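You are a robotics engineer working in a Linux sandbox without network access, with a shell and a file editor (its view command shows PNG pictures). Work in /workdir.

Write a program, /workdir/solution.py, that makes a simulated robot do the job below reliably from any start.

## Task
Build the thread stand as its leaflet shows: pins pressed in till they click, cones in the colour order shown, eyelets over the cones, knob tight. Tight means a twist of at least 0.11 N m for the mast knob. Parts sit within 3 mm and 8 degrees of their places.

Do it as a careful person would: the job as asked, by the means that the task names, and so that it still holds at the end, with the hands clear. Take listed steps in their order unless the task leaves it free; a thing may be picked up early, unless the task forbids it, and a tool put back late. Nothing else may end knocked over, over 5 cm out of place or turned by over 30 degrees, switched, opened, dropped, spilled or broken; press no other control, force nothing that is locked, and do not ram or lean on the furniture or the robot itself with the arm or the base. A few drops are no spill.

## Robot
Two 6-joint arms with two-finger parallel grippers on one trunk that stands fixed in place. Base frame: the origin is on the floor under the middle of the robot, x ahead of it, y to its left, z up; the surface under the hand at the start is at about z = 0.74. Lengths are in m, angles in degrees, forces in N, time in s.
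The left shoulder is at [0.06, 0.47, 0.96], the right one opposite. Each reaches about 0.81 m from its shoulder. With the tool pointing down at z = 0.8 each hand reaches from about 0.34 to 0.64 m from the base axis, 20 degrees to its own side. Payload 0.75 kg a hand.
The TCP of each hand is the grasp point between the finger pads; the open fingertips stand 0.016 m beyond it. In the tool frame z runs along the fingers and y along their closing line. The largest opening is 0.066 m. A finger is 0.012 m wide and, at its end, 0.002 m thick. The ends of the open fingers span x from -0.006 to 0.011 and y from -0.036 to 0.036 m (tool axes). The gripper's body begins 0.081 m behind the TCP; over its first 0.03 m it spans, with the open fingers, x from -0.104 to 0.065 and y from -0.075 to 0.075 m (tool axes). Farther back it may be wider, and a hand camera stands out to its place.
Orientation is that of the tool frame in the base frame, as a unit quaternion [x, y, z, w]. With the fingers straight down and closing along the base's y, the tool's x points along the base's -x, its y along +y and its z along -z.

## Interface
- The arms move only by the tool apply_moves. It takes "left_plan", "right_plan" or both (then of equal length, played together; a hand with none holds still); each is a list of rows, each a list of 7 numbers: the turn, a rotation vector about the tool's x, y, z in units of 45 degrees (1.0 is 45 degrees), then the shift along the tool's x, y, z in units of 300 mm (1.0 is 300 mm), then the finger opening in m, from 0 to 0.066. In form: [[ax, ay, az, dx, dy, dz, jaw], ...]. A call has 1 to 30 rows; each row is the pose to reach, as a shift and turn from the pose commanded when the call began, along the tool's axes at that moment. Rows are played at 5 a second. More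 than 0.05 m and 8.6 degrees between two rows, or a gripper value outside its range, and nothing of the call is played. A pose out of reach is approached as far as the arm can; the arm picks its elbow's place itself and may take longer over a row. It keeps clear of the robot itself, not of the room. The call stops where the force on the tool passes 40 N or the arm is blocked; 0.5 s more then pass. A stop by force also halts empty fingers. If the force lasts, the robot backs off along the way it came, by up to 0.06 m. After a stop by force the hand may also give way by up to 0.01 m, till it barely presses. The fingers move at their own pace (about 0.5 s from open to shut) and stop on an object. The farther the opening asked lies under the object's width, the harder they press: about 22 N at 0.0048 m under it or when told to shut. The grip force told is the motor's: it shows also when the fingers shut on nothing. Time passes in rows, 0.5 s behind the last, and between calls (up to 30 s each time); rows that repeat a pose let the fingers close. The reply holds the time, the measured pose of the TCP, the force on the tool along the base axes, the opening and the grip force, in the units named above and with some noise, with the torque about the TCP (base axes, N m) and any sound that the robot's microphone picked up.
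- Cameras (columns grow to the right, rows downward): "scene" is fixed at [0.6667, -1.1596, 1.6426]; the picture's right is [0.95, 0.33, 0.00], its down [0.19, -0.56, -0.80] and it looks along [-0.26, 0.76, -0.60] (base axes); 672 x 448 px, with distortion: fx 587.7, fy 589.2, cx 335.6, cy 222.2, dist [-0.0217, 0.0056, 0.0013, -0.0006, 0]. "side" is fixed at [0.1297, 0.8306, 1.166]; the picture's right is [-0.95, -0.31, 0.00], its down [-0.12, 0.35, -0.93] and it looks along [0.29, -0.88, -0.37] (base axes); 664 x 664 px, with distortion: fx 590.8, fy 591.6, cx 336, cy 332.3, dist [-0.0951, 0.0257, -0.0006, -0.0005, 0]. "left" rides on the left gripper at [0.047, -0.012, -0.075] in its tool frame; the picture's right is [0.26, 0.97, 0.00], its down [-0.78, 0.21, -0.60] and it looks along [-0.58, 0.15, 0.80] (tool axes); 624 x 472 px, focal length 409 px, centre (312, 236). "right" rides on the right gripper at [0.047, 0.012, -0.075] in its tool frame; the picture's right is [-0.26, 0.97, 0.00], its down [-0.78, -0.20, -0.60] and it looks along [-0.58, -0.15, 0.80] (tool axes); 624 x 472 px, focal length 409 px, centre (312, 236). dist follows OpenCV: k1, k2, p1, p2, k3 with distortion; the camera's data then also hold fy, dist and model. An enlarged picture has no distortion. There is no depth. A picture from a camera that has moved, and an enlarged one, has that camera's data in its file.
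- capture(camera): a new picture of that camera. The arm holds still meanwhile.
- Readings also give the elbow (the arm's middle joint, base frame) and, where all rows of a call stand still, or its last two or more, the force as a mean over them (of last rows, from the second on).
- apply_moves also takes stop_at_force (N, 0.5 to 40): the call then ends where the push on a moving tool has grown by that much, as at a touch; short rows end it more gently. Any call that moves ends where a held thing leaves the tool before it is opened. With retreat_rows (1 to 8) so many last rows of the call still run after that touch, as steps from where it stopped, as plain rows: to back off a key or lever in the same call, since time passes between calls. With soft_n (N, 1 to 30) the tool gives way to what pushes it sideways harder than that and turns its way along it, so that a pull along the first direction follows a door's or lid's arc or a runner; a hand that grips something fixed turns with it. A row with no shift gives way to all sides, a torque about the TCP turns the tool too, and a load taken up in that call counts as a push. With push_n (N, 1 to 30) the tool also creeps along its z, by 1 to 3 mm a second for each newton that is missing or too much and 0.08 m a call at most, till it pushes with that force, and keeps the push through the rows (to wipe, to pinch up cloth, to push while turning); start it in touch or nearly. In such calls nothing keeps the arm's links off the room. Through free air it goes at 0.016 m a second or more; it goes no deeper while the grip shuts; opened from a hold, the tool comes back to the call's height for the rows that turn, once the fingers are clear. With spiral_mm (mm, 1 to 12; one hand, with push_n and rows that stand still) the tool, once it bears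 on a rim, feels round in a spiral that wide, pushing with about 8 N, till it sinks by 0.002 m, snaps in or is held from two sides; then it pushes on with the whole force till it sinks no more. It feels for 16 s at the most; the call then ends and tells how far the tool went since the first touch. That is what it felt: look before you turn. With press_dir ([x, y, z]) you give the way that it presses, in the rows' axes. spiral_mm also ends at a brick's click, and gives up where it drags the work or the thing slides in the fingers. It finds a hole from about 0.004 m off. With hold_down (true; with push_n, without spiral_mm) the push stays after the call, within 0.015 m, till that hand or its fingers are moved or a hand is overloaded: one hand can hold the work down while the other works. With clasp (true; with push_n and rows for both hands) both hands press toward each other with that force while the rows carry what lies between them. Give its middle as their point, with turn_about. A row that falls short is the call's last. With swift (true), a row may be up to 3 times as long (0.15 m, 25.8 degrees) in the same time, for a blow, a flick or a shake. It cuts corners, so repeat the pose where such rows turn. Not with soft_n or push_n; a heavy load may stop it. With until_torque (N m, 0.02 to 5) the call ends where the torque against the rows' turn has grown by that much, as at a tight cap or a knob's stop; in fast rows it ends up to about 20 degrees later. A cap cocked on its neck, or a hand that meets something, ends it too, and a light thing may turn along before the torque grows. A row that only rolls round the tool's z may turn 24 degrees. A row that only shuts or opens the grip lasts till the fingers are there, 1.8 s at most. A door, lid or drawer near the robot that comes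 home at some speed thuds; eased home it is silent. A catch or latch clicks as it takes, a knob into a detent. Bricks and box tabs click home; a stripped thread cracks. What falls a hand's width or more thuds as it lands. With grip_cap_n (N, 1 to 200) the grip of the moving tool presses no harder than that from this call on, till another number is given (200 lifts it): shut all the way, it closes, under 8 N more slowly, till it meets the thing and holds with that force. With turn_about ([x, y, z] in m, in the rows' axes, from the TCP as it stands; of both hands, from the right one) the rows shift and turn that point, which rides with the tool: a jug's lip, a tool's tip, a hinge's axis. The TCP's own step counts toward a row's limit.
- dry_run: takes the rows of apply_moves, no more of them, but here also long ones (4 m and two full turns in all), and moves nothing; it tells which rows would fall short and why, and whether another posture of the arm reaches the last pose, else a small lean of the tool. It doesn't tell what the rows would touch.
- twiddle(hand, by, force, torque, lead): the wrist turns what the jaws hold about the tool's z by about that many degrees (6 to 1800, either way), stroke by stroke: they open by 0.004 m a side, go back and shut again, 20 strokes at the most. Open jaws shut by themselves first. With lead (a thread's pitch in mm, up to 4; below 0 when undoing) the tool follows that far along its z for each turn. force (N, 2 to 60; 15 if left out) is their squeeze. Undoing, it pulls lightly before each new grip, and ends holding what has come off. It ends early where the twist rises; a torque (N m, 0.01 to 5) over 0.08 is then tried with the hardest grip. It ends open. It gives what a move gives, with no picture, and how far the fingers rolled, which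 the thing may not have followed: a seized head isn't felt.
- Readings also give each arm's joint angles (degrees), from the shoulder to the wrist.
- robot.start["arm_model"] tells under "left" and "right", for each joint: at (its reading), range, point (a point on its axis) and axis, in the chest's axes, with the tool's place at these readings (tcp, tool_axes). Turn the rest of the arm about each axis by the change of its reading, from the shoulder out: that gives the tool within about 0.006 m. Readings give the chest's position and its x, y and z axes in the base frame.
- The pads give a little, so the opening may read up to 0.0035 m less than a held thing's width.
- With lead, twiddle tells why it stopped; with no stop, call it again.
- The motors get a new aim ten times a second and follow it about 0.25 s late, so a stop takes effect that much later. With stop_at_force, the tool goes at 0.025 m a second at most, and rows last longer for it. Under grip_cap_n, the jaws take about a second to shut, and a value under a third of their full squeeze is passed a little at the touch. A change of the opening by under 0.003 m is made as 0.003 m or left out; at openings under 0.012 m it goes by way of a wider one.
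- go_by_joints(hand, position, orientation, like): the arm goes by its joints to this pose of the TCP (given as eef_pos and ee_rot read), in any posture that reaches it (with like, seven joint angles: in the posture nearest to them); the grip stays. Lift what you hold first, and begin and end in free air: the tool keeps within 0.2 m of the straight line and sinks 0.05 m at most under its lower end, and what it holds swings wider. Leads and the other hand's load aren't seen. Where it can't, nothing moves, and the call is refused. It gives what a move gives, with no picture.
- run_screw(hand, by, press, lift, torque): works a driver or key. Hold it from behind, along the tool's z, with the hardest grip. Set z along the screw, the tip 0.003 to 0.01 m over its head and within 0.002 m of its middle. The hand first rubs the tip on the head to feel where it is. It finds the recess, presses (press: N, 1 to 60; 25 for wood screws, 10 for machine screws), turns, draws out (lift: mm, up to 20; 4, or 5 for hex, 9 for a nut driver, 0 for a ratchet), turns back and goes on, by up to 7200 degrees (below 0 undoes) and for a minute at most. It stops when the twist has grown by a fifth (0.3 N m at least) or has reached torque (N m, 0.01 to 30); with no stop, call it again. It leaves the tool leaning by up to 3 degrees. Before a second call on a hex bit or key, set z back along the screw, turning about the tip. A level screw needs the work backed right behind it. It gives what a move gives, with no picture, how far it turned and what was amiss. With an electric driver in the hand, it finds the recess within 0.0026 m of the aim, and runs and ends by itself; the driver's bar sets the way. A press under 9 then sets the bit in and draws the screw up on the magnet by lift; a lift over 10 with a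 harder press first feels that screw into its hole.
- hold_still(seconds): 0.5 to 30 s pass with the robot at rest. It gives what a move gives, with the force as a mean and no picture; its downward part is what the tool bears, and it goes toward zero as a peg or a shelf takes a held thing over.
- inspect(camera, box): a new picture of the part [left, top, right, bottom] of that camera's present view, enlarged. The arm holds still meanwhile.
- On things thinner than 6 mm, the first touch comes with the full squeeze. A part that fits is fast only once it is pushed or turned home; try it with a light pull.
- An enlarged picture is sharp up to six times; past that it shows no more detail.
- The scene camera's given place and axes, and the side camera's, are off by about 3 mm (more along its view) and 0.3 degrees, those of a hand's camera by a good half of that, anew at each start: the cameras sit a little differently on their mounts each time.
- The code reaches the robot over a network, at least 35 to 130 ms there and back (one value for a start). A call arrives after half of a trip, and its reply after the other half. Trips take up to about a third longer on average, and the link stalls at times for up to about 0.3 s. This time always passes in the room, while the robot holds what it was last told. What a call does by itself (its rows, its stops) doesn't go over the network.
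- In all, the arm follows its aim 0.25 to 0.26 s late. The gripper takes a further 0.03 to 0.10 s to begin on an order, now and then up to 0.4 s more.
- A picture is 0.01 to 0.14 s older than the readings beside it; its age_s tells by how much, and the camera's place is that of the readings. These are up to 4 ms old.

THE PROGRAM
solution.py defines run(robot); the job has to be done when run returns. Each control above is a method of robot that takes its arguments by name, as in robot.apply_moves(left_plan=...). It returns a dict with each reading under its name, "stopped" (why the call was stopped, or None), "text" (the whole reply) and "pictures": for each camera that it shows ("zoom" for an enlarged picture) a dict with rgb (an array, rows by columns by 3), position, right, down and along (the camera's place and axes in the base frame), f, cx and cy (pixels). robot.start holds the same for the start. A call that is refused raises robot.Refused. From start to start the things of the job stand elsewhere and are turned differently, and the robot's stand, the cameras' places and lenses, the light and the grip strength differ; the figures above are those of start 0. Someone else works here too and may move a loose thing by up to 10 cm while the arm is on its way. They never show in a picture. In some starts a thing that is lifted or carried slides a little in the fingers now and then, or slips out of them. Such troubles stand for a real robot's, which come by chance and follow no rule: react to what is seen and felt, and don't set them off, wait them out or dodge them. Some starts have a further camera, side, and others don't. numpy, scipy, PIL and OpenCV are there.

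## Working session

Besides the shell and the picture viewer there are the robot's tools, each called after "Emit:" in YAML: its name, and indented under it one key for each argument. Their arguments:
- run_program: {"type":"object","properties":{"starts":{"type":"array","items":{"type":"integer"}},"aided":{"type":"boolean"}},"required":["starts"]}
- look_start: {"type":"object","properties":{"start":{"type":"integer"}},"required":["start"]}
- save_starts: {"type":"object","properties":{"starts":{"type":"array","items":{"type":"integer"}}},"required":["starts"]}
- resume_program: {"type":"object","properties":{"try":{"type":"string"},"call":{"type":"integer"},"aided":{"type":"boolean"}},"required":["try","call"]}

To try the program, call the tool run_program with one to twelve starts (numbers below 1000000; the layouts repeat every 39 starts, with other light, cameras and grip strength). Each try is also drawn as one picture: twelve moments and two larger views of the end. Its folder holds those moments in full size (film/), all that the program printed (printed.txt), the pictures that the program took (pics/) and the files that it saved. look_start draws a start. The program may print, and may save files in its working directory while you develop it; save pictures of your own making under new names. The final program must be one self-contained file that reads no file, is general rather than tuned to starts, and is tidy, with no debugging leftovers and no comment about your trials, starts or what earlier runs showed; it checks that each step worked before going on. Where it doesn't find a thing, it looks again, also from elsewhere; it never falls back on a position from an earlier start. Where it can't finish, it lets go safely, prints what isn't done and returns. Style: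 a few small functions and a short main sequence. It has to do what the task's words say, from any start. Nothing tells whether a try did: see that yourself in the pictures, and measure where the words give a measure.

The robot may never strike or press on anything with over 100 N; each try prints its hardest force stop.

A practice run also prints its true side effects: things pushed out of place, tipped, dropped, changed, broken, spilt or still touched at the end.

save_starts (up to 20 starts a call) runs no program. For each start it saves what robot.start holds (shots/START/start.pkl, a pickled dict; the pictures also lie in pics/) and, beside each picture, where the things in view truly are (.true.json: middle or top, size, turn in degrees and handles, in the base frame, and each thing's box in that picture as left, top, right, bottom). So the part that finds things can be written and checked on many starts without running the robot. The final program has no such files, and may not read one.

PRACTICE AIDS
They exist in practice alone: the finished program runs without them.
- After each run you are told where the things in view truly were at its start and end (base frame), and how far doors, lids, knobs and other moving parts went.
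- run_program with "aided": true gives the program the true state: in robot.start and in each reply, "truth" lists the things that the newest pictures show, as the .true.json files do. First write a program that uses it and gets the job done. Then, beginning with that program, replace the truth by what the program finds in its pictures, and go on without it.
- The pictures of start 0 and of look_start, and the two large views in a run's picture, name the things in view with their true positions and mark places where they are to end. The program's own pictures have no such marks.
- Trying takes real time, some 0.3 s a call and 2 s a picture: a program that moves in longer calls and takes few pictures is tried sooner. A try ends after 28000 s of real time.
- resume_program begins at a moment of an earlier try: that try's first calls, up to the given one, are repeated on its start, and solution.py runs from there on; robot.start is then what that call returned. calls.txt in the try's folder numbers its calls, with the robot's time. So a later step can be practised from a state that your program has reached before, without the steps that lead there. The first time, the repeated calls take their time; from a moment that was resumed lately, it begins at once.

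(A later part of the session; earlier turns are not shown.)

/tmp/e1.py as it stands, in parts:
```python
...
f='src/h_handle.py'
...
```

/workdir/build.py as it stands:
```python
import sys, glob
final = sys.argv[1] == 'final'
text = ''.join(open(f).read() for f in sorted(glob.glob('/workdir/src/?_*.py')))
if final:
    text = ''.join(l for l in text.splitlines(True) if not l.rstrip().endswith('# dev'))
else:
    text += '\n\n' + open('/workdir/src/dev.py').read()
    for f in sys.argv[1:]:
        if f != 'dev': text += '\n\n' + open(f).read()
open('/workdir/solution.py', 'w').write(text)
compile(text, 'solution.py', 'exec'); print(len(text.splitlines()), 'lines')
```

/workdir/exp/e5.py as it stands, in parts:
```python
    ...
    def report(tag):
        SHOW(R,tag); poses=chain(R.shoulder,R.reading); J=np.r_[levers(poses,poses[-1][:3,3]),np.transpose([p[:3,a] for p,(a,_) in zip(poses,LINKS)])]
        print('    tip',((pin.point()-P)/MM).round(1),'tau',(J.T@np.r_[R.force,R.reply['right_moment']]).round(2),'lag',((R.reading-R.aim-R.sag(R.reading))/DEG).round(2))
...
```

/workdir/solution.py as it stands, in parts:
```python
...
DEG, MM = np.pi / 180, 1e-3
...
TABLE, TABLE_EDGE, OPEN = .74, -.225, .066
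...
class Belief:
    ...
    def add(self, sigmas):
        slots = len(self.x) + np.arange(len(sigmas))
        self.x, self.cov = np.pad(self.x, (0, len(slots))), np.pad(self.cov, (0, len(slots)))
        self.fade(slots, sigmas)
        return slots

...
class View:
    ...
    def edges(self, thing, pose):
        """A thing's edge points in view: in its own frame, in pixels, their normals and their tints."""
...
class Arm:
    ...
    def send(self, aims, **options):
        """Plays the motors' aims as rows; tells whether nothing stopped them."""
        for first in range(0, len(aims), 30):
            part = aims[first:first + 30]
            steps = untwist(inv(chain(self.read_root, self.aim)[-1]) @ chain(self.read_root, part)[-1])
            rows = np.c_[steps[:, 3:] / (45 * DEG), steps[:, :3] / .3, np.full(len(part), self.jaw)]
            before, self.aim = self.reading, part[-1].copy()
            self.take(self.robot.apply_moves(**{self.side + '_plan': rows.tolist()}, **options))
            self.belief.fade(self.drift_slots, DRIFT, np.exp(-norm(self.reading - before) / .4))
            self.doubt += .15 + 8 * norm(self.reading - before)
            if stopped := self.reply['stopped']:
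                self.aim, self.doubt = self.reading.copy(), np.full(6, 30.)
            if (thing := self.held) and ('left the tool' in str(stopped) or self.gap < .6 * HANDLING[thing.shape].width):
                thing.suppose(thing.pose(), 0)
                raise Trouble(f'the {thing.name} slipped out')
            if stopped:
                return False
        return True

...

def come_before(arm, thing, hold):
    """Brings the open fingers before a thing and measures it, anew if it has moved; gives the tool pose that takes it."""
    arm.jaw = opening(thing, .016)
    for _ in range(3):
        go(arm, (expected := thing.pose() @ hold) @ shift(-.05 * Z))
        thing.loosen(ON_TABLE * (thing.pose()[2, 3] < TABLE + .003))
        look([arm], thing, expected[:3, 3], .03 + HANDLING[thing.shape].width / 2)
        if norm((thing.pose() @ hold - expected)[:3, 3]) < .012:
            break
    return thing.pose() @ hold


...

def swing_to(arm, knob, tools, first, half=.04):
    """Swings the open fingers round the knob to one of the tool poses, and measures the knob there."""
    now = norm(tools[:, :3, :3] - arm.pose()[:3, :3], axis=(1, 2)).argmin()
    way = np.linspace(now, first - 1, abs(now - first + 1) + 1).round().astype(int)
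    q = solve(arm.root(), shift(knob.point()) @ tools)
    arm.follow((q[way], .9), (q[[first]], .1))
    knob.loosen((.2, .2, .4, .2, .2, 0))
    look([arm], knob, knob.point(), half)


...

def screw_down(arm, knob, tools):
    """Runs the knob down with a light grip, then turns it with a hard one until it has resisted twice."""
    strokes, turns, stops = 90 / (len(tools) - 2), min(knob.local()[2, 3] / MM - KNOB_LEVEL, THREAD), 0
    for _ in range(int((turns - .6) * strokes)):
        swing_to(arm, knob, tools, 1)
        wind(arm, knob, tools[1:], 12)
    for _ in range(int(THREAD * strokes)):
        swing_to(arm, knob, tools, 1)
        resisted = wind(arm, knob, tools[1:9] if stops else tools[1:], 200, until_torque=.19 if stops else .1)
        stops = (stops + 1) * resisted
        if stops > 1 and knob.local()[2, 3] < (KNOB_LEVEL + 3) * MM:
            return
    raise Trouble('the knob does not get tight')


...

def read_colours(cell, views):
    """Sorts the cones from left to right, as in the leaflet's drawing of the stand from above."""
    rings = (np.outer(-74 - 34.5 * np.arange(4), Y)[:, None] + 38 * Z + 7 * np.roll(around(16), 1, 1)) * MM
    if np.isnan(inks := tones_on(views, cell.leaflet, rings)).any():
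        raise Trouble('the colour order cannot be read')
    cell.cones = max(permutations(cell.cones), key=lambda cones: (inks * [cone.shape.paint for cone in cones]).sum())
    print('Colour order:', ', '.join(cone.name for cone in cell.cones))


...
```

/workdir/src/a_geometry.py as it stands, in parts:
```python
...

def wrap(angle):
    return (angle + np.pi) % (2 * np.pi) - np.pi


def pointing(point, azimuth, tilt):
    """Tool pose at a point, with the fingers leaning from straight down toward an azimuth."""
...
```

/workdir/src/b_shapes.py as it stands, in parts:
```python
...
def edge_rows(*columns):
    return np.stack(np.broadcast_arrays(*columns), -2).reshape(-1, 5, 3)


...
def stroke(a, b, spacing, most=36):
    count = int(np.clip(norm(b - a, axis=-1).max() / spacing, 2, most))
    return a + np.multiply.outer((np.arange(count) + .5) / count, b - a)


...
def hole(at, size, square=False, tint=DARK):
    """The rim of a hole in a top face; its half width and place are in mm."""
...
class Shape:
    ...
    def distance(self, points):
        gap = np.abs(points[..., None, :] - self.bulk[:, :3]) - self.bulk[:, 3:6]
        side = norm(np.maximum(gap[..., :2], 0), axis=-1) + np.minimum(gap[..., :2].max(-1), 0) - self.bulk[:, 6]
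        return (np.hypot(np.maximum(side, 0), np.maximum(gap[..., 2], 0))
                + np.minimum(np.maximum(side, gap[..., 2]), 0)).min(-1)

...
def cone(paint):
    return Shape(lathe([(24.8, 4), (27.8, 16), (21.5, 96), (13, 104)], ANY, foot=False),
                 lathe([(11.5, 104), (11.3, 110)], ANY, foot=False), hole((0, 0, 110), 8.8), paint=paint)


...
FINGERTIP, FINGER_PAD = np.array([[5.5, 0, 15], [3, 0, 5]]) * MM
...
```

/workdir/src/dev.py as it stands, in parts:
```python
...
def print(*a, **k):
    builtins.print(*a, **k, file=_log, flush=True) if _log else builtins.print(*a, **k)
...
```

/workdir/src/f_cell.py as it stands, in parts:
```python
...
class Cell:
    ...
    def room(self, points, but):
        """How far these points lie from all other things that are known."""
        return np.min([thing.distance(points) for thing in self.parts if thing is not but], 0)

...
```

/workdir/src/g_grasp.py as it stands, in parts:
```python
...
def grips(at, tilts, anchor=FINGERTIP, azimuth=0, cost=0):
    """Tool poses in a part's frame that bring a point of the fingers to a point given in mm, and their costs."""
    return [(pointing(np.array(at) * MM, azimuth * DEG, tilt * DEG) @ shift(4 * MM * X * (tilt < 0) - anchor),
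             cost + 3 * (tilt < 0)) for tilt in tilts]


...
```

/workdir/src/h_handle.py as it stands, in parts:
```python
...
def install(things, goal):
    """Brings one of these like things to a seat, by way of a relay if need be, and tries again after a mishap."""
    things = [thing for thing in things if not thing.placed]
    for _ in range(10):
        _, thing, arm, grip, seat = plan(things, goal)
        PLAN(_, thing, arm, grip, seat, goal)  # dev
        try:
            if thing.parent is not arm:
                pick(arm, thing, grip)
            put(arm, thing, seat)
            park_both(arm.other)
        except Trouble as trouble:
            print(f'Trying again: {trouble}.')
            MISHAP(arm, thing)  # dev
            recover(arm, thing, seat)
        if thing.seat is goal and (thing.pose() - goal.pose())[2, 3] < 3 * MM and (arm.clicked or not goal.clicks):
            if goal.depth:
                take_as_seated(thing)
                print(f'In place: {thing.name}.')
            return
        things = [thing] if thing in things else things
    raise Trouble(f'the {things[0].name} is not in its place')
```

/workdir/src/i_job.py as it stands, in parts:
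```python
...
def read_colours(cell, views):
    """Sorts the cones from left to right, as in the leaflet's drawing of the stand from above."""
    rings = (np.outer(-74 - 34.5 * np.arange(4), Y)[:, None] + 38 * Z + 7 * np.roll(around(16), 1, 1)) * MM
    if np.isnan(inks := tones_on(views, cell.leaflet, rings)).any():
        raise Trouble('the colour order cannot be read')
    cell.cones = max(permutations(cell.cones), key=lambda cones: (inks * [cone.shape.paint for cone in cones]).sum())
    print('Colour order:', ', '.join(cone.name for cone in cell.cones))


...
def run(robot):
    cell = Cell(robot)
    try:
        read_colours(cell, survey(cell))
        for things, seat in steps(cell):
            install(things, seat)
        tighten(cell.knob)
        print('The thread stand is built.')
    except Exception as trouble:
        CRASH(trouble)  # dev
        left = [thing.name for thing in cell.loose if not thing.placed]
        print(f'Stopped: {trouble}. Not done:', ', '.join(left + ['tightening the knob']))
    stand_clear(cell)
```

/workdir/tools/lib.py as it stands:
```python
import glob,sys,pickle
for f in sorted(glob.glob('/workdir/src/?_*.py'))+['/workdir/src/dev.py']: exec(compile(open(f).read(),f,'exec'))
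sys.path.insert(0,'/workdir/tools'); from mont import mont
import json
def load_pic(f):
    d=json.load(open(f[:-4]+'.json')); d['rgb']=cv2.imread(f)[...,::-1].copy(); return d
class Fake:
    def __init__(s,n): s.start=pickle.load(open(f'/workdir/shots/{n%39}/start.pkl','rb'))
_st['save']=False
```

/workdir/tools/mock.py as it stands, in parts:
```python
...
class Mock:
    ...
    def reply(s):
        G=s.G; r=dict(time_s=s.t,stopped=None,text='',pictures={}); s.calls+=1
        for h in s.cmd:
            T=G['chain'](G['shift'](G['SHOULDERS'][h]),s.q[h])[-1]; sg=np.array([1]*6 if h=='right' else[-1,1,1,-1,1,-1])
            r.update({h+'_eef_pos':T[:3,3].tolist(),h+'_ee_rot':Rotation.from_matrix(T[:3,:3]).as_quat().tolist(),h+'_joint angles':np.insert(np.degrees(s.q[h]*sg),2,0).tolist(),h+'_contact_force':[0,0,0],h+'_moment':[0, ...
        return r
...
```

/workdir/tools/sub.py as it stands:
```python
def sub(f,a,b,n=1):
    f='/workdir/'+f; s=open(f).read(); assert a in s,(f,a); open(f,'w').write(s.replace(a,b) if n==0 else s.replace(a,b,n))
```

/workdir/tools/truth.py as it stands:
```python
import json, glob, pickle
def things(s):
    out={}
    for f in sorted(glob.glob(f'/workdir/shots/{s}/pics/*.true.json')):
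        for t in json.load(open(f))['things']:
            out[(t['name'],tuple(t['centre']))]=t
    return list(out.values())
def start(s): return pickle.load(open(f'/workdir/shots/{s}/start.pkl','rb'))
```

```bash
cd /workdir && awk 'length>128{print FILENAME": "FNR": "$0}' solution.py; python -m pyflakes solution.py 2>&1 | head; cat src/f_cell.py; sed -n 1,115p src/b_shapes.py
```

```text
solution.py: 214:             edges.append(edge_rows(stroke(centre - along * half, centre + along * half, 1.5 * MM, 140), along, first, second, tint))
solution.py: 278: HOLDER = Shape(lathe([(20.85, 0), (21.35, 5.5), (17.7, 33), (15.1, 36.9)], COOL), hole((0, 0, 36.9), 4.5), paint=(-.24, -.69, -.27))
solution.py: 926:         return min(thing.cell.room(core, thing).min(), core[:, 2].min() - TABLE, thing.cell.leaflet.distance(core).mean() - .008) > 0
solution.py: 1032:     for kind in [cell.holders, [cell.bar], [cell.rack], *([cone] for cone in cell.cones), cell.pads, [cell.knob], [cell.bobbin]]:
solution.py: 1081:     PIN: handling(8, 200, 12, [90, 73, 0], grips((0, 0, 52), (28, 37, 46, 55), FINGER_PAD), grips((0, 0, 64), (62, 70), cost=.5),
python3.13: No module named pyflakes


# -------------------------------------------------------------------- cell

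class Cell:
    """The two arms and all that is known of the things before them."""

    def __init__(self, robot):
        self.robot, self.belief, self.things, self.random = robot, Belief(), [], np.random.default_rng(0)
        self.arms = left, right = Arm(self, 'left'), Arm(self, 'right')
        left.other, right.other = right, left
        self.base, self.rack = Thing(self, 'base', BASE), Thing(self, 'rack', RACK)
        self.leaflet, self.mast = Thing(self, 'leaflet', LEAFLET), Thing(self, 'mast', MAST)
        self.pins, self.pads, self.holders = ([Thing(self, name, shape) for _ in HOLES] for name, shape in
                                              [('pin', PIN), ('felt pad', PAD), ('cone holder', HOLDER)])
        self.cones = [Thing(self, f'{colour} cone', shape) for colour, shape in CONES.items()]
        self.bobbin, self.bar = Thing(self, 'bobbin', BOBBIN), Thing(self, 'guide bar', BAR)
        self.knob = Thing(self, 'knob', KNOB)
        self.parts, self.rest = list(self.things), Thing(self, 'the rest', UNSEEN)
        self.loose = self.parts[3:]
        self.rest.suppose(shift(TABLE * Z), 0)
        self.caution = np.repeat([2 * MM, .5 * DEG], 3)

    def room(self, points, but):
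        """How far these points lie from all other things that are known."""
        return np.min([thing.distance(points) for thing in self.parts if thing is not but], 0)

    def vacant(self, points, but):
        """The room that there is on the table under these points."""
        return self.room(points * (X + Y) + (TABLE + 5 * MM) * Z, but)


def is_itself(thing, views):
    """Whether a thing, as it is thought to lie, isn't mistaken for another of its form."""
    if thing in thing.cell.cones:
        core = (np.linspace(25, 85, 7)[:, None, None] * Z + around(4) * 8).reshape(1, -1, 3) * MM
        return norm((tones_on(views, thing, core)[0] - thing.shape.paint)[1:]) < .25
    if thing.shape in RODS and not thing.parent:
        core = carry(thing.pose(), np.outer(np.linspace(.2, 1.8, 9), thing.shape.middle * MM))
        return min(thing.cell.room(core, thing).min(), core[:, 2].min() - TABLE, thing.cell.leaflet.distance(core).mean() - .008) > 0
    twins = [other for other in thing.cell.parts if other.shape is thing.shape and other is not thing]
    return all(twin.distance(thing.point(thing.shape.middle)) > 0 for twin in twins)


def adopt(thing, views, poses, sigmas, least=.5, parent=None):
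    """Takes for a thing the pose that the pictures bear out best; tells whether any is good enough."""
    belief, outcomes = thing.belief, [(.15, thing.origin, thing.parent, thing.belief.x, thing.belief.cov)]
    for pose in poses:
        belief.x, belief.cov = outcomes[0][3].copy(), outcomes[0][4].copy()
        thing.suppose(pose, sigmas, parent)
        counts = np.array([view.count(thing) for view in views])
        order = np.argsort(-counts * thing.cell.random.uniform(.6, 1, len(views)))[:(counts > .4 * counts.max()).sum()]
        shares = np.array([measure(views[k], thing, least) for k in order])
        if is_itself(thing, views):
            outcomes.append(((np.maximum(shares, .25) - least).sum(), thing.origin, parent, belief.x, belief.cov))
    best = max(outcomes, key=lambda outcome: outcome[0])
    ADOPT(thing, outcomes)  # dev
    _, thing.origin, thing.parent, belief.x, belief.cov = best
    return best is not outcomes[0]


def identify(thing, views, poses, sigmas, least=.5):
    """Adopts a pose for a loose thing; tries the bar, whose eyelets look alike, some eyelets farther along as well."""
    if (found := adopt(thing, views, poses, sigmas, least)) and thing.shape is BAR:
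        steps = np.arange(-3, 4) * (ROW[0] - ROW[1]) * MM
        adopt(thing, views, thing.pose() @ shift(np.outer(steps, Y)), (2, 2, .2, .1, .1, 1), least)
    return found


def seek(things, views, middle, reach):
    """Finds like things that stand on the table within reach of a point."""
    cell, shape = things[0].cell, things[0].shape
    poses, slack = sightings(cell, views, shape, middle, reach)[1], 4 + 70 * shape.span * (not shape.round)
    for thing in things:
        poses = [pose for pose in poses if cell.vacant(pose[None, :3, 3], thing) > 5 * MM]
        tried = poses[:4] + [pose @ spin(2, np.pi) for pose in poses[:2] if not shape.round]
        identify(thing, views, tried, (slack, slack, .2, .05, .05, 5 * (not shape.round)))


def seek_block(thing, views, near, reach):
    """Finds the base or the rack within reach of a pose, facing the same way as that."""
    flip = shift(2 * thing.shape.bulk[0, 0] * X) @ spin(2, np.pi)
    poses = sightings(thing.cell, views, thing.shape, near[:3, 3], reach)[1][:5]
    poses = [pose if pose[:3, 0] @ near[:3, 0] > 0 else pose @ flip for pose in poses]
    return adopt(thing, views, poses, (25, 25, .2, .02, .02, 4), .6)


# ------------------------------------------------------------------ survey

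OUTLOOKS = [(.44, 60, -15, -50), (.5, 30, 5, 50), (.37, 60, -15, 25), (.3, 50, -15, 25), (.44, 30, -5, -50),
            (.22, 40, -15, -25), (.44, -20, -15, 50), (.3, -10, -5, 25), (.22, 0, -15, 0)]


def outlook(arm, reach, azimuth, tilt, turn):
    inward = -np.sign(arm.shoulder[1]) * DEG
    return pointing((shift(arm.shoulder) @ spin(2, azimuth * inward) @ [reach, 0, .11, 1])[:3],
                    (azimuth + turn) * inward, tilt * DEG)


def park(arm):
    tool = outlook(arm, *OUTLOOKS[-1])
    if norm(tool - arm.pose()) > .1:
        go(arm, tool)


def park_both(first):
    with suppress(Trouble):
        park(first)
    park(first.other)
    park(first)


def look_round(arm, variety):
    """Pictures from high over an arm's half of the table."""
    views = []
    for spot in OUTLOOKS:
        with suppress(Trouble):
            go(arm, outlook(arm, *(spot + variety * arm.cell.random.uniform(-1, 1, 4) * [.03, 8, 5, 25])))
            views.append(arm.snap())
    return views


def find_leaflet(cell, views):
    poses = [cell.base.pose() @ shift([x, y, .005]) @ spin(1, 30 * DEG) for x in (.12, .16) for y in (-.09, -.03, .03, .09)]
    return adopt(cell.leaflet, views, poses, (15, 20, 1, .1, .3, 4))


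def find_rods(cell, views):
    """Finds the mast at one end of the rack, and so the pins beside it."""
    ends = [cell.rack.pose() @ spin(2, turn) for turn in (0, np.pi)]
    if not adopt(cell.mast, views, [end @ shift([0, -.1, .004]) for end in ends], (1, 1, .3, .5, .5, 1.5), .35, cell.rack):
        return False
    end = min(ends, key=lambda end: (inv(end) @ cell.mast.pose())[1, 3])
    for k, pin in enumerate(cell.pins):
        pin.suppose(end @ shift([0, .1 - .05 * k, .004]), (.7, .7, .3, .7, .7, 0), cell.rack)
    for rod in cell.pins + [cell.mast]:
        rod.seat = Seat(cell.rack, 0 * Z, 29.5, turned=rod.local())
    return True


def recognise(cell, views, reach):
    """Looks in the pictures for all that is not yet known; gives the names of what is still missing."""
    if not (cell.base.known or seek_block(cell.base, views, shift(.47 * X), (.2, .25))):
        return ['base']
    if not cell.leaflet.known:
        find_leaflet(cell, views)
    for kind in [cell.holders, [cell.bar], [cell.rack], *([cone] for cone in cell.cones), cell.pads, [cell.knob], [cell.bobbin]]:
        if unknown := [thing for thing in kind if not thing.known]:
            seek(unknown, views, cell.base.point((30, 0, 0)), reach)
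    if cell.rack.known and not cell.mast.known:
        find_rods(cell, views)
    return [thing.name for thing in cell.things if not thing.known]


def refine(cell, views):
    """Measures all things once more, now without the caution that keeps an early misfit from misleading the belief."""
    cell.caution, flat = 0 * cell.caution, cell.pads + cell.holders + [cell.bar]
    for thing in flat + [cell.base, cell.rack, cell.leaflet, cell.knob, cell.bobbin, *cell.cones, cell.mast]:
        for view in sorted(views, key=lambda view: -view.count(thing))[:9]:
            measure(view, thing, .6)


def survey(cell):
    park(cell.arms[1])
    views = []
    for variety in (0, 1, 1):
        for arm in cell.arms:
            views += look_round(arm, variety)
            if not variety:
                calibrate(arm, [view for view in views if view.arm is arm])
        if not (missing := recognise(cell, views, (.3, .6)) and recognise(cell, views, (.36, .78))):
            refine(cell, views)
            cell.rest.shape = SURROUNDINGS
            cell.rest.suppose(cell.base.pose(), 0)
            return views
        print('missing', missing)  # dev
    raise Trouble('not found: ' + ', '.join(missing))


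# ------------------------------------------------------------------ shapes
# An edge point is a row of five vectors: its place, its direction, the normals of the two faces that
# meet there, and the way in which the colour changes on leaving the thing (zero where any way will do).

ANY, DARK = np.zeros(3), np.ones(3) / 3
COOL = np.array([1, -.5, -.5])


def edge_rows(*columns):
    return np.stack(np.broadcast_arrays(*columns), -2).reshape(-1, 5, 3)


def around(count, offset=0.):
    angle = (np.arange(count) + offset) * 2 * np.pi / count
    return np.stack([np.cos(angle), np.sin(angle), 0 * angle], -1)


def stroke(a, b, spacing, most=36):
    count = int(np.clip(norm(b - a, axis=-1).max() / spacing, 2, most))
    return a + np.multiply.outer((np.arange(count) + .5) / count, b - a)


def lathe(profile, tint, at=(0, 0, 0), foot=True):
    """Edges and bulk of a round body, from its (radius, height) pairs in mm, bottom up."""
    (r, z), at = np.array(profile).T * MM, np.array(at) * MM
    faces = np.r_[[[0, -1]], unit(np.c_[np.diff(z), -np.diff(r)]), [[0, 1]]]
    edges = []
    for k in range(not foot, len(r)):
        out = around(int(np.clip(r[k] / (.4 * MM), 14, 56)))
        below, above = (out * a + Z * b for a, b in faces[k:k + 2])
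        edges.append(edge_rows(at + out * r[k] + Z * z[k], np.cross(Z, out), below, above, tint))
    for k in range(len(r) - 1):
        a, b = (at + around(60) * r[i] + Z * z[i] for i in (k, k + 1))
        sides = (around(60, half) * faces[k + 1, 0] + Z * faces[k + 1, 1] for half in (-.5, .5))
        edges.append(edge_rows(stroke(a, b, 2.5 * MM), unit(b - a), *sides, tint))
    bulk = [[*(at + Z * (z[k] + z[k + 1]) / 2), 0, 0, (z[k + 1] - z[k]) / 2, max(r[k:k + 2])] for k in range(len(r) - 1)]
    return np.concatenate(edges), bulk, []


def block(low, high, tint, foot=True):
    """Edges and bulk of a box between two corners in mm."""
    middle, half = (np.add(high, low) * MM / 2, np.subtract(high, low) * MM / 2)
    edges = []
    for k, a, b in product(range(3), (-1, 1), (-1, 1)):
        along, first, second = np.roll(np.eye(3), -k, 0) * [[1], [a], [b]]
        if foot or (first + second)[2] >= 0:
            centre = middle + (first + second) * half
            edges.append(edge_rows(stroke(centre - along * half, centre + along * half, 1.5 * MM, 140), along, first, second, tint))
    return np.concatenate(edges), [[*middle, *half, 0]], []


def hole(at, size, square=False, tint=DARK):
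    """The rim of a hole in a top face; its half width and place are in mm."""
    out = around(4 if square else 16)
    along = np.cross(Z, out)
    rim = stroke(out - along, out + along, .3) if square else out
    probes = (at + np.r_[around(6) * (size + 3.5), [0 * Z]]) * MM if tint is DARK else []
    return edge_rows((at + rim * size) * MM, along, Z + out * 1e-3, 0 * Z, tint), [], probes


class Shape:
    """A part's edges, its bulk as rounded boxes, its dark holes and its colour against the table's."""

    def __init__(self, *pieces, paint=(0, 0, 0)):
        self.edges, self.bulk, self.holes = (np.array([row for piece in pieces for row in piece[k]]) for k in range(3))
        self.span, self.paint = norm(self.edges[:, 0], axis=1).max(), np.array(paint)
        self.middle = (self.edges[:, 0].min(0) + self.edges[:, 0].max(0)) / 2 / MM
        self.end_for_end = shift(2 * MM * self.middle) @ spin(0, np.pi)
        self.girth, self.round = norm(self.edges[:, 0, :2], axis=1).max(), all(row[6] for row in self.bulk)

    def resting(self, tilt):
        """Its pose on a level when it has tipped over by so many degrees."""
        points = carry(spin(1, tilt * DEG), self.edges[:, 0])
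        return shift(-np.r_[points[:, :2].mean(0), points[:, 2].min()] * bool(tilt)) @ spin(1, tilt * DEG)

    def outline(self, eye):
        """Places, directions, outward directions and tints of the edge points that face an eye."""
        place, along, first, second, tint = self.edges.transpose(1, 0, 2)
        facing = [((eye - place) * face).sum(1) > 0 for face in (first, second)]
        crease = facing[0] & facing[1] & ((first * second).sum(1) < .5)
        keep = (facing[0] != facing[1]) | crease
        outward = np.where(second.any(1)[:, None], first + second, first * [1, 1, 0])
        return place[keep], along[keep], unit(outward[keep]), (tint * ~crease[:, None])[keep]

    def distance(self, points):
        gap = np.abs(points[..., None, :] - self.bulk[:, :3]) - self.bulk[:, 3:6]
        side = norm(np.maximum(gap[..., :2], 0), axis=-1) + np.minimum(gap[..., :2].max(-1), 0) - self.bulk[:, 6]
        return (np.hypot(np.maximum(side, 0), np.maximum(gap[..., 2], 0))
                + np.minimum(np.maximum(side, gap[..., 2]), 0)).min(-1)

    def hides(self, eye, points):
        """Whether the bulk lies between an eye and each point."""
        half = self.bulk[:, 3:6] + .9 * self.bulk[:, 6:] * (X + Y) - .5 * MM
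        rays = (eye - points)[:, None] + 1e-9
        middle, reach = (self.bulk[:, :3] - points[:, None]) / rays, np.abs(half / rays)
        return (np.maximum((middle - reach).max(-1), .01) < np.minimum((middle + reach).min(-1), 1)).any(-1)


def cone(paint):
    return Shape(lathe([(24.8, 4), (27.8, 16), (21.5, 96), (13, 104)], ANY, foot=False),
                 lathe([(11.5, 104), (11.3, 110)], ANY, foot=False), hole((0, 0, 110), 8.8), paint=paint)


ROW = (129, 43, -43, -129)
HOLES = [np.array([0, y, 22]) for y in ROW]
SOCKET, PEG = np.array([60, 0, 22]), np.array([60, -129, 22])
BASE = Shape(block((-42, -170, 0), (78, 170, 22), COOL, foot=False), hole(SOCKET, 6.1, square=True),
             *(hole(at, 4.1) for at in HOLES), lathe([(2.5, 0), (2.5, 18)], ANY, PEG, foot=False), paint=(.04, -.12, -.06))
RACK = Shape(block((-35, -122, 0), (35, 122, 33.5), -COOL, foot=False), paint=(-.2, .27, .27))
PIN = Shape(lathe([(2.5, 0), (4, 1.5), (4, 101.5), (2.5, 103)], ANY))
PAD = Shape(lathe([(28.8, 0), (28.85, 7.2), (28, 8)], DARK), hole((0, 0, 8), 5.5, tint=ANY), paint=(-.95, -.03, -.12))
HOLDER = Shape(lathe([(20.85, 0), (21.35, 5.5), (17.7, 33), (15.1, 36.9)], COOL), hole((0, 0, 36.9), 4.5), paint=(-.24, -.69, -.27))
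BOBBIN = Shape(lathe([(10.5, 0), (10.5, 9)], ANY), hole((0, 0, 9), 3.1), paint=(-.18, -.02, -.08))
```

```bash
cd /workdir && python - <<'EOF'
exec(open('tools/sub.py').read())
sub('src/b_shapes.py','''            centre = middle + (first + second) * half
            edges.append(edge_rows(stroke(centre - along * half, centre + along * half, 1.5 * MM, 140), along, first, second, tint))
''','''            ends = (middle + (first + second + way * along) * half for way in (-1, 1))
            edges.append(edge_rows(stroke(*ends, 1.5 * MM, 140), along, first, second, tint))
''')
sub('src/b_shapes.py','''hole((0, 0, 36.9), 4.5), paint=(-.24''','''hole((0, 0, 36.9), 4.5),
               paint=(-.24''')
sub('src/f_cell.py','''        return min(thing.cell.room(core, thing).min(), core[:, 2].min() - TABLE, thing.cell.leaflet.distance(core).mean() - .008) > 0
''','''        on_leaflet = thing.cell.leaflet.distance(core).mean() < .008
        return min(thing.cell.room(core, thing).min(), core[:, 2].min() - TABLE) > 0 and not on_leaflet
''')
sub('src/f_cell.py','''    for kind in [cell.holders, [cell.bar], [cell.rack], *([cone] for cone in cell.cones), cell.pads, [cell.knob], [cell.bobbin]]:
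''','''    cones = [[cone] for cone in cell.cones]
    for kind in [cell.holders, [cell.bar], [cell.rack], *cones, cell.pads, [cell.knob], [cell.bobbin]]:
''')
sub('src/g_grasp.py','''grips((0, 0, 52), (28, 37, 46, 55), FINGER_PAD), grips((0, 0, 64), (62, 70), cost=.5),
                  *(grips((0, 0, z), (62, -40, -55), cost=5) for z in (35, 80)), grips((0, 0, 92), [-75], cost=6),
''','''grips((0, 0, 52), (28, 37, 46, 55), FINGER_PAD),
                  grips((0, 0, 64), (62, 70), cost=.5),
                  *(grips((0, 0, z), (62, -40, -55), cost=5) for z in (35, 80)), grips((0, 0, 92), [-75], cost=6),
''')
EOF
python build.py final; cat > tools/lint.py <<'EOF'
import ast, builtins, symtable, sys
src=open('/workdir/solution.py').read(); top=symtable.symtable(src,'s','exec')
G={s.get_name() for s in top.get_symbols() if s.is_assigned() or s.is_imported() or s.is_namespace()}
used=set()
def walk(t):
    for s in t.get_symbols():
        if s.is_referenced() and (s.is_global() or t is top):
            used.add(s.get_name())
            if s.get_name() not in G and not hasattr(builtins,s.get_name()): print('undefined',s.get_name(),'in',t.get_name())
        if t is not top and t.get_type()=='function' and s.is_local() and not s.is_referenced() and s.get_name() not in ('_','self','.0'):
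            if not any(s.get_name() in [x.get_name() for x in c.get_symbols()] for c in allkids(t)): print('unused local',s.get_name(),'in',t.get_name())
    for c in t.get_children(): walk(c)
def allkids(t):
    for c in t.get_children(): yield c; yield from allkids(c)
walk(top); print('unused globals',G-used)
tree=ast.parse(src); st={n.attr for n in ast.walk(tree) if isinstance(n,ast.Attribute) and isinstance(n.ctx,ast.Store)}; ld={n.attr for n in ast.walk(tree) if isinstance(n,ast.Attribute) and isinstance(n.ctx,ast.Load)}
print('stored never read',st-ld); print('methods unused',{f.name for c in tree.body if isinstance(c,ast.ClassDef) for f in c.body if isinstance(f,ast.FunctionDef)}-ld)
EOF
python tools/lint.py; awk 'length>128' solution.py; ls runs/057_start49 | head -20; head -5 runs/057_start49/calls.txt; ls runs/057_start49/pics | head; cat tools/mock.py | head -70; df -h /workdir | tail -1; find runs -type f | wc -l
```

```text
1779 lines
unused local step in slopes
unused local here in slopes
unused local point in levers
unused local k in genexpr
unused local eye in outline
unused local radius in fill
unused local at in in_rows
unused local opening in body
unused local name in genexpr
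unused local shape in genexpr
unused local points in room
unused local but in room
unused local flip in seek_block
unused local at in grips
unused local anchor in grips
unused local azimuth in grips
unused local cost in grips
unused local rise in rate
unused local rest in free_spots
unused local cell in relays
unused local point in look
unused local half in look
unused local hand in watch
unused local marks in watch
unused local crossed in watch
unused local z in genexpr
unused local side in genexpr
unused globals {'run', '_', 'wrap'}
stored never read set()
methods unused {'__init__'}
calls.txt
film
film.png
log.txt
looks
mishap1458.state
mishap1519.state
mishap2996.state
mishap3076.state
mishap3206.state
mishap3267.state
mishap3424.state
mishap3504.state
mishap3835.state
mishap827.state
mishap900.state
pics
printed.txt
s0.state
s1.state
1 2.1 s apply_moves
2 3.7 s apply_moves
3 3.7 s capture
4 7.5 s apply_moves
5 7.7 s capture
000_left.json
000_left.png
000_right.json
000_right.png
000_scene.json
000_scene.png
000_side.json
000_side.png
003_left.json
003_left.png
"""Kinematic stand-in for the robot, to catch errors before a real try."""
import pickle, numpy as np, sys, os
from scipy.spatial.transform import Rotation
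class Refused(Exception): pass
class Mock:
    Refused=Refused
    def __init__(s,G,n):
        s.G=G; s.start=pickle.load(open(f'/workdir/shots/{n}/start.pkl','rb')); s.t=0; s.cmd={}; s.gap={}; s.mount={}; s.calls=0; s.width=lambda h:0.
        for h in('left','right'):
            T=G['shift'](s.start[h+'_eef_pos']); T[:3,:3]=Rotation.from_quat(s.start[h+'_ee_rot']).as_matrix()
            s.mount[h]=np.linalg.inv(T)@G['camera_pose'](s.start['pictures'][h]); s.cmd[h]=T; s.gap[h]=.066
        s.q={h:G['solve'](G['shift'](G['SHOULDERS'][h]),s.cmd[h]) for h in s.cmd}
    def move(s,h,T):
        G=s.G; s.cmd[h]=T; q=G['solve'](G['shift'](G['SHOULDERS'][h]),T); assert np.isfinite(q).all()
        assert np.linalg.norm(G['chain'](G['shift'](G['SHOULDERS'][h]),q)[-1]-T)<1e-3, 'out of reach'
        g=G['weight_torques'](q)/G['STIFFNESS']; f=G['FRICTION']+abs(g)*[0,.43,0,0,0,0]; s.q[h]=np.clip(s.q[h],q+g-f,q+g+f)
    def reply(s):
        G=s.G; r=dict(time_s=s.t,stopped=None,text='',pictures={}); s.calls+=1
        for h in s.cmd:
            T=G['chain'](G['shift'](G['SHOULDERS'][h]),s.q[h])[-1]; sg=np.array([1]*6 if h=='right' else[-1,1,1,-1,1,-1])
            r.update({h+'_eef_pos':T[:3,3].tolist(),h+'_ee_rot':Rotation.from_matrix(T[:3,:3]).as_quat().tolist(),h+'_joint angles':np.insert(np.degrees(s.q[h]*sg),2,0).tolist(),h+'_contact_force':[0,0,0],h+'_moment':[0,0,0],h+'_finger_gap':s.gap[h],h+'_finger_force':0})
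        return r
    def apply_moves(s,left_plan=None,right_plan=None,**kw):
        G=s.G
        for h,P in(('left',left_plan),('right',right_plan)):
            if P is None: continue
            P=np.array(P); assert 1<=len(P)<=30 and np.isfinite(P).all(); T0=s.cmd[h]
            for r in P:
                T=T0@G['twist'](np.r_[r[3:6]*.3,np.radians(r[:3]*45)]); d=G['untwist'](np.linalg.inv(s.cmd[h])@T)
                assert np.linalg.norm(d[:3])<.05 and np.degrees(np.linalg.norm(d[3:]))<8.6, d
                s.move(h,T); s.gap[h]=max(r[6],s.width(h))
            n=len(P)
        s.t+=.2*n+.6; return s.reply()
    def hold_still(s,seconds): s.t+=seconds; return s.reply()
    def pic(s,h,box=None):
        if h not in s.cmd: return s.start['pictures'][h]
        C=s.G['chain'](s.G['shift'](s.G['SHOULDERS'][h]),s.q[h])[-1]@s.mount[h]; f,cx,cy=408.7,312,236
        if box:
            assert 0<=box[0]<box[2]<=624 and 0<=box[1]<box[3]<=472, box
            k=624/(box[2]-box[0]); f,cx,cy=f*k,(cx-box[0])*k,(cy-box[1])*k
        s.t+=.12; return dict(rgb=np.full((472,624,3),120,np.uint8),position=C[:3,3],right=C[:3,0],down=C[:3,1],along=C[:3,2],f=f,cx=cx,cy=cy)
    def capture(s,camera): return dict(pictures={camera:s.pic(camera)})
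    def inspect(s,camera,box): return dict(pictures={'zoom':s.pic(camera,box)})
if __name__=='__main__':
    os.chdir('/tmp'); G={}; exec(compile(open('/workdir/solution.py').read(),'/workdir/solution.py','exec'),G); G['_st'].update(save=False,verbose=False)
    import io,contextlib,time; t=time.time(); m=Mock(G,int(sys.argv[1]))
    with contextlib.redirect_stdout(open('/tmp/mock.txt','w')): G['run'](m)
    print('mock ok; sim',round(m.t),'calls',m.calls,'cpu',round(time.time()-t,1))
/dev/vda        252G  4.2G   77G   6% /
11313
```

```bash
cd /workdir && python - <<'EOF'
exec(open('tools/sub.py').read())
sub('src/a_geometry.py','''def wrap(angle):
    return (angle + np.pi) % (2 * np.pi) - np.pi


''','')
sub('src/f_cell.py','''    def room(self, points, but):''','''    def report(self, text):
        print(f"{max(arm.reply['time_s'] for arm in self.arms):5.0f} s  {text}")

    def room(self, points, but):''')
H='src/h_handle.py'; J='src/i_job.py'
sub(H,"print(f'Trying again: {trouble}.')","thing.cell.report(f'Trying again: {trouble}.')")
sub(H,"print(f'In place: {thing.name}.')","thing.cell.report(f'In place: {thing.name}.')")
sub(J,"print(f'Trying again: {trouble}.')","knob.cell.report(f'Trying again: {trouble}.')")
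sub(J,"print('Colour order:', ', '.join(cone.name for cone in cell.cones))","cell.report('Colour order: ' + ', '.join(cone.name for cone in cell.cones))")
sub(J,"print('The thread stand is built.')","cell.report('The thread stand is built.')")
sub(J,"""print(f'Stopped: {trouble}. Not done:', ', '.join(left + ['tightening the knob']))""","""cell.report(f'Stopped: {trouble}. Not done: ' + ', '.join(left + ['tightening the knob']))""")
EOF
grep -n "wrap(" src/*.py; python build.py final; python tools/lint.py | grep -v "unused local"; cat tools/replay.py | head -60; cat tools/summ.sh
```

```text
1778 lines
unused globals {'_', 'run'}
stored never read set()
methods unused {'__init__'}
exec(open('/workdir/tools/off.py').read())
class Replay(Fake):
    def __init__(s,run,call): Fake.__init__(s,int(run.split('start')[1])); s.files,s.n=pic_files(run),call
    def next(s,k): s.n+=1; return {'pictures':{k:load_pic(s.files[s.n])}}
    def capture(s,camera): return s.next(camera)
    def inspect(s,camera,box): return s.next('zoom')
def load_look(run,call):
    u=_U(open(f'/workdir/runs/{run}/looks/{call}','rb')); u.robot=Replay(run,call); r=u.load(); r[0].__dict__.setdefault('caution',np.zeros(6)); return r
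def looks_of(run,name):
    return [int(l.split()[1]) for l in open(f'/workdir/runs/{run}/log.txt') if l.startswith('   LOOK') and name in l]
def replay(run,call):
    c,arms,thing,point,half=load_look(run,call)
    try: look(arms,thing,point,half)
    except Trouble as t: print('TROUBLE',t)
    return c,arms,thing
#!/bin/bash
for d in /workdir/runs/$1*; do echo == $(basename $d); grep -E "^(STEP|Trying|Stopped|The thread|missing|SKEW)" $d/log.txt | awk '/^STEP/{s=$2" "$3; next} {print "  ["s"] "$0}' | cut -c1-${2:-150}; done
```

```bash
cd /workdir && cat tools/off.py; grep -l "Mock" tools/*.py; cat tools/an41.py | head -40
```

```text
exec(open('/workdir/tools/lib.py').read())
from truth import things as true_things
def offline(run):
    n=int(run.split('start')[-1]); c=Cell(Fake(n)); side={a.side:a for a in c.arms}; c.views=[]
    for f in sorted(glob.glob(f'/workdir/runs/{run}/pics/*.png')):
        h=f.split('_')[-1][:-4]
        if h in side and '/000_' not in f and len(c.views)<18: c.views.append(View(side[h],load_pic(f)))
    for v in c.views: v.other_hand=(np.zeros((1,3)),np.zeros(1))
    c.more=c.views[18:]; c.views=c.views[:18]
    for a in c.arms: calibrate(a,[v for v in c.views if v.arm is a])
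    [v.mask_fingers() for v in c.more]
    c.truth=true_things(n%39); return c
RUNS=[f'016_start{n}' for n in (0,1,3,5,11,12,20,22,23,37)]
zone=lambda p:(p[:,0]>.15)&(p[:,0]<.82)&(abs(p[:,1])<.66)
def paint_of(views,t):
    pts=probes(t.shape,np.eye(4),np.random.default_rng(0)); out=[]
    for v in views:
        uv=v.pixels(carry(inv(v.camera())@t.pose(),pts)); ok=v.sample(v.clear,uv)>0
        if ok[:24].sum()>12 and ok[24:45].sum()>12:
            f=v.tones(uv); out.append(np.median(f[:24][ok[:24]],0)-np.median(f[24:45][ok[24:45]],0))
    return np.array(out)
def restore(run):
    c=offline(run); o,c.belief.x,c.belief.cov=pickle.load(open(f'/tmp/{run}.c','rb'))
    for t,(p,k) in zip(c.things,o): t.origin,t.parent=p,(None if k is None else c.things[k])
    c.rest.shape=SURROUNDINGS; c.rest.suppose(c.base.pose(),0)
    return c
def overlay(v,things):
    im=v.rgb[...,::-1].copy()
    for t in things:
        for p in v.edges(t,inv(v.camera())@t.pose())[1]: cv2.circle(im,(int(p[0]*16),int(p[1]*16)),10,(0,255,255),-1,cv2.LINE_AA,4)
    return im
def errors(c):
    A,B,N=[],[],[]
    for t in c.truth:
        if t['name'] in('mast','spool pin'): continue
        p=min(((k.point((-28.9,0,0)) if k is c.bar else k.point())[:2] for k in c.things if t['name'].split()[-1]==k.name.split()[-1]),key=lambda p:norm(p-t['centre'][:2])); A.append(p); B.append(t['centre'][:2]); N.append(t['name'].split()[-1][:3])
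    A,B=np.array(A)@[1,1j],np.array(B)@[1,1j]; ok=abs(A-B)<.05; a,b=A-A[ok].mean(),B-B[ok].mean(); r=(b*a.conj())[ok].sum(); r/=abs(r)
    return ' '.join(f'{n}{e:.1f}' for n,e in zip(N,abs(a*r-b)/MM))+f' | turn {np.angle(r)/DEG:.2f}'
RUNS17=[f'017_start{n}' for n in (2,3,4,6,7,8,9,23)]
def store(c,run): pickle.dump(([(t.origin,t.parent and c.things.index(t.parent)) for t in c.things],c.belief.x,c.belief.cov),open(f'/tmp/{run}.c','wb'))
exec(open('/workdir/exp/common.py').read())
def state(path): return load_state(Fake(int(path.split('/')[0].split('start')[1])),path,take=False)
def pic_files(run):
    """call number -> picture file"""
    calls=[int(l.split()[0]) for l in open(f'/workdir/runs/{run}/calls.txt') if l.split()[-1] in('capture','inspect')]
    files=sorted((f for f in glob.glob(f'/workdir/runs/{run}/pics/*.png') if '/000_' not in f),key=lambda f:int(f.split('/')[-1].split('_')[0]))
    return dict(zip(calls[-len(files):],files))
def showcal(c,tag=''):
    b=c.belief; f=lambda v,u:' '.join(f'{x:5.2f}' for x in v/u); U=np.repeat([MM,DEG],3)
    for a in c.arms: print(f'{tag:10}',a.side[0],'off',f(b.x[a.offset_slots],DEG),'| flex',f(b.x[a.flex_slots][1:],DEG),'| mount',f(b.x[a.mount_slots],U),'| root',f(b.x[a.root_slots][1:5],U[1:5]),flush=True)
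tools/mock.py
exec(open('/workdir/tools/off.py').read())
from scipy.optimize import least_squares
D=pickle.load(open('/workdir/runs/041_start0/probe.pkl','rb'))
print(set(d[6][28:75].split(';')[0] for d in D), len(D))
D=[d for d in D if 'body' in d[6]]
def balls(d):
    jaw,x,y,z,az,tilt,_=d
    fingers=[(FINGER_BALLS+[0,jaw/2,0,0])*[1,s,1,1] for s in(-1,1)]; h=np.concatenate([HAND_BALLS,*fingers])
    return carry(pointing(np.array([x,y,z]),az*DEG,tilt*DEG),h[:,:3]),h[:,3],h
B=[balls(d) for d in D]
def dist(p,P,R): 
    a,b=P[:,0]-p[0],P[:,2]-p[1]; return np.hypot(np.maximum(a,0),np.maximum(b,0))+np.minimum(np.maximum(a,b),0)-R
def res(p): return np.array([dist(p,P,R).min()-p[2] for P,R,_ in B])/MM
r=least_squares(res,[.16,.833,.01],loss='soft_l1',x_scale=.01,diff_step=1e-3); print(r.x,res(r.x).std())
for d,e,(P,R,h) in zip(D,res(r.x),B): print(np.round(d[:6],3),round(e,1),(h[dist(r.x,P,R).argmin()]/MM).round())
L={}
for n in range(39):
    for t in true_things(n):
        if t['centre'][0]<.262: L.setdefault(t['name'],[]).append((n,int(t['centre'][0]*1000),int(t['centre'][1]*1000)))
for k,v in L.items(): print(k,sorted(v,key=lambda a:a[1]))
```

```bash
cd /workdir && cat > tools/smoke.py <<'EOF'
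import sys, glob, json, time, numpy as np
sys.path.insert(0,'/workdir/tools')
from mock import Mock
from PIL import Image
G={}; exec(compile(open('/workdir/solution.py').read(),'/workdir/solution.py','exec'),G)
run=sys.argv[1]; n=int(run.split('start')[1])%39
files=[f for f in sorted(glob.glob(f'/workdir/runs/{run}/pics/*.png'),key=lambda f:int(f.split('/')[-1].split('_')[0])) if '/000_' not in f][:18]
exec(open('/workdir/tools/lib.py').read().split('def load_pic')[1].join(['def load_pic','']).split('\ndef ')[0].split('\nclass ')[0])
m=Mock(G,n); cap=m.capture; rep=m.reply
m.capture=lambda camera: dict(pictures={camera:load_pic(files.pop(0))}) if files else cap(camera)
m.reply=lambda: {**rep(),'heard':'snap'}
sv=G['survey']; rc=G['read_colours']; cur={}
def read_colours(c,v):
    rc(c,v); G['look']=lambda *a:None; G['locate']=lambda *a:True; G['measure']=lambda *a:1; G['caught']=lambda *a:False
    pk=G['come_before']
    def come(arm,thing,hold): cur[arm.side]=G['HANDLING'][thing.shape].width; return pk(arm,thing,hold)
    G['come_before']=come; m.width=lambda h:cur.get(h,0)
    def sd(arm,knob,tools): cur[arm.side]=.024; G['swing_to'](arm,knob,tools,1); G['wind'](arm,knob,tools[1:],12)
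    G['screw_down']=sd
G['read_colours']=read_colours
t=time.time(); G['run'](m); print('calls',m.calls,'cpu',time.time()-t)
EOF
grep -n "def load_pic" -A5 tools/lib.py; OMP_NUM_THREADS=1 timeout 400 python tools/smoke.py 057_start49
```

```text
5:def load_pic(f):
6-    d=json.load(open(f[:-4]+'.json')); d['rgb']=cv2.imread(f)[...,::-1].copy(); return d
7-class Fake:
8-    def __init__(s,n): s.start=pickle.load(open(f'/workdir/shots/{n%39}/start.pkl','rb'))
9-_st['save']=False
    4 s  Stopped: name 'cv2' is not defined. Not done: mast, pin, pin, pin, pin, felt pad, felt pad, felt pad, felt pad, cone holder, cone holder, cone holder, cone holder, pink cone, red cone, purple cone, cream cone, bobbin, guide bar, knob, tightening the knob
calls 5 cpu 0.11246562004089355
```

```bash
cd /workdir && sed -i 's/^from PIL import Image/import cv2/' tools/smoke.py && OMP_NUM_THREADS=1 timeout 500 python tools/smoke.py 057_start49
```

```text
   47 s  Colour order: pink cone, red cone, cream cone, purple cone
   93 s  In place: pin.
  133 s  In place: pin.
  177 s  In place: pin.
  216 s  In place: pin.
  251 s  In place: felt pad.
  289 s  In place: felt pad.
  326 s  In place: felt pad.
  363 s  In place: felt pad.
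  403 s  In place: cone holder.
  443 s  In place: cone holder.
  488 s  In place: cone holder.
  526 s  In place: cone holder.
  559 s  In place: bobbin.
  613 s  In place: mast.
  656 s  In place: red cone.
  700 s  In place: cream cone.
  738 s  In place: pink cone.
  800 s  In place: purple cone.
  835 s  In place: guide bar.
  867 s  In place: knob.
  893 s  The thread stand is built.
calls 396 cpu 146.2889015674591
```

```bash
cd /workdir && for d in runs/056_* runs/057_*; do case $d in *057_start49) rm -rf $d/looks $d/*.state;; *) rm -rf $d/looks $d/pics $d/*.state $d/see $d/fits;; esac; done; python build.py final && cp solution.py final_A.py && grep -c "# dev" solution.py; find runs -type f | wc -l
```

```text
1778 lines
0
2155
```

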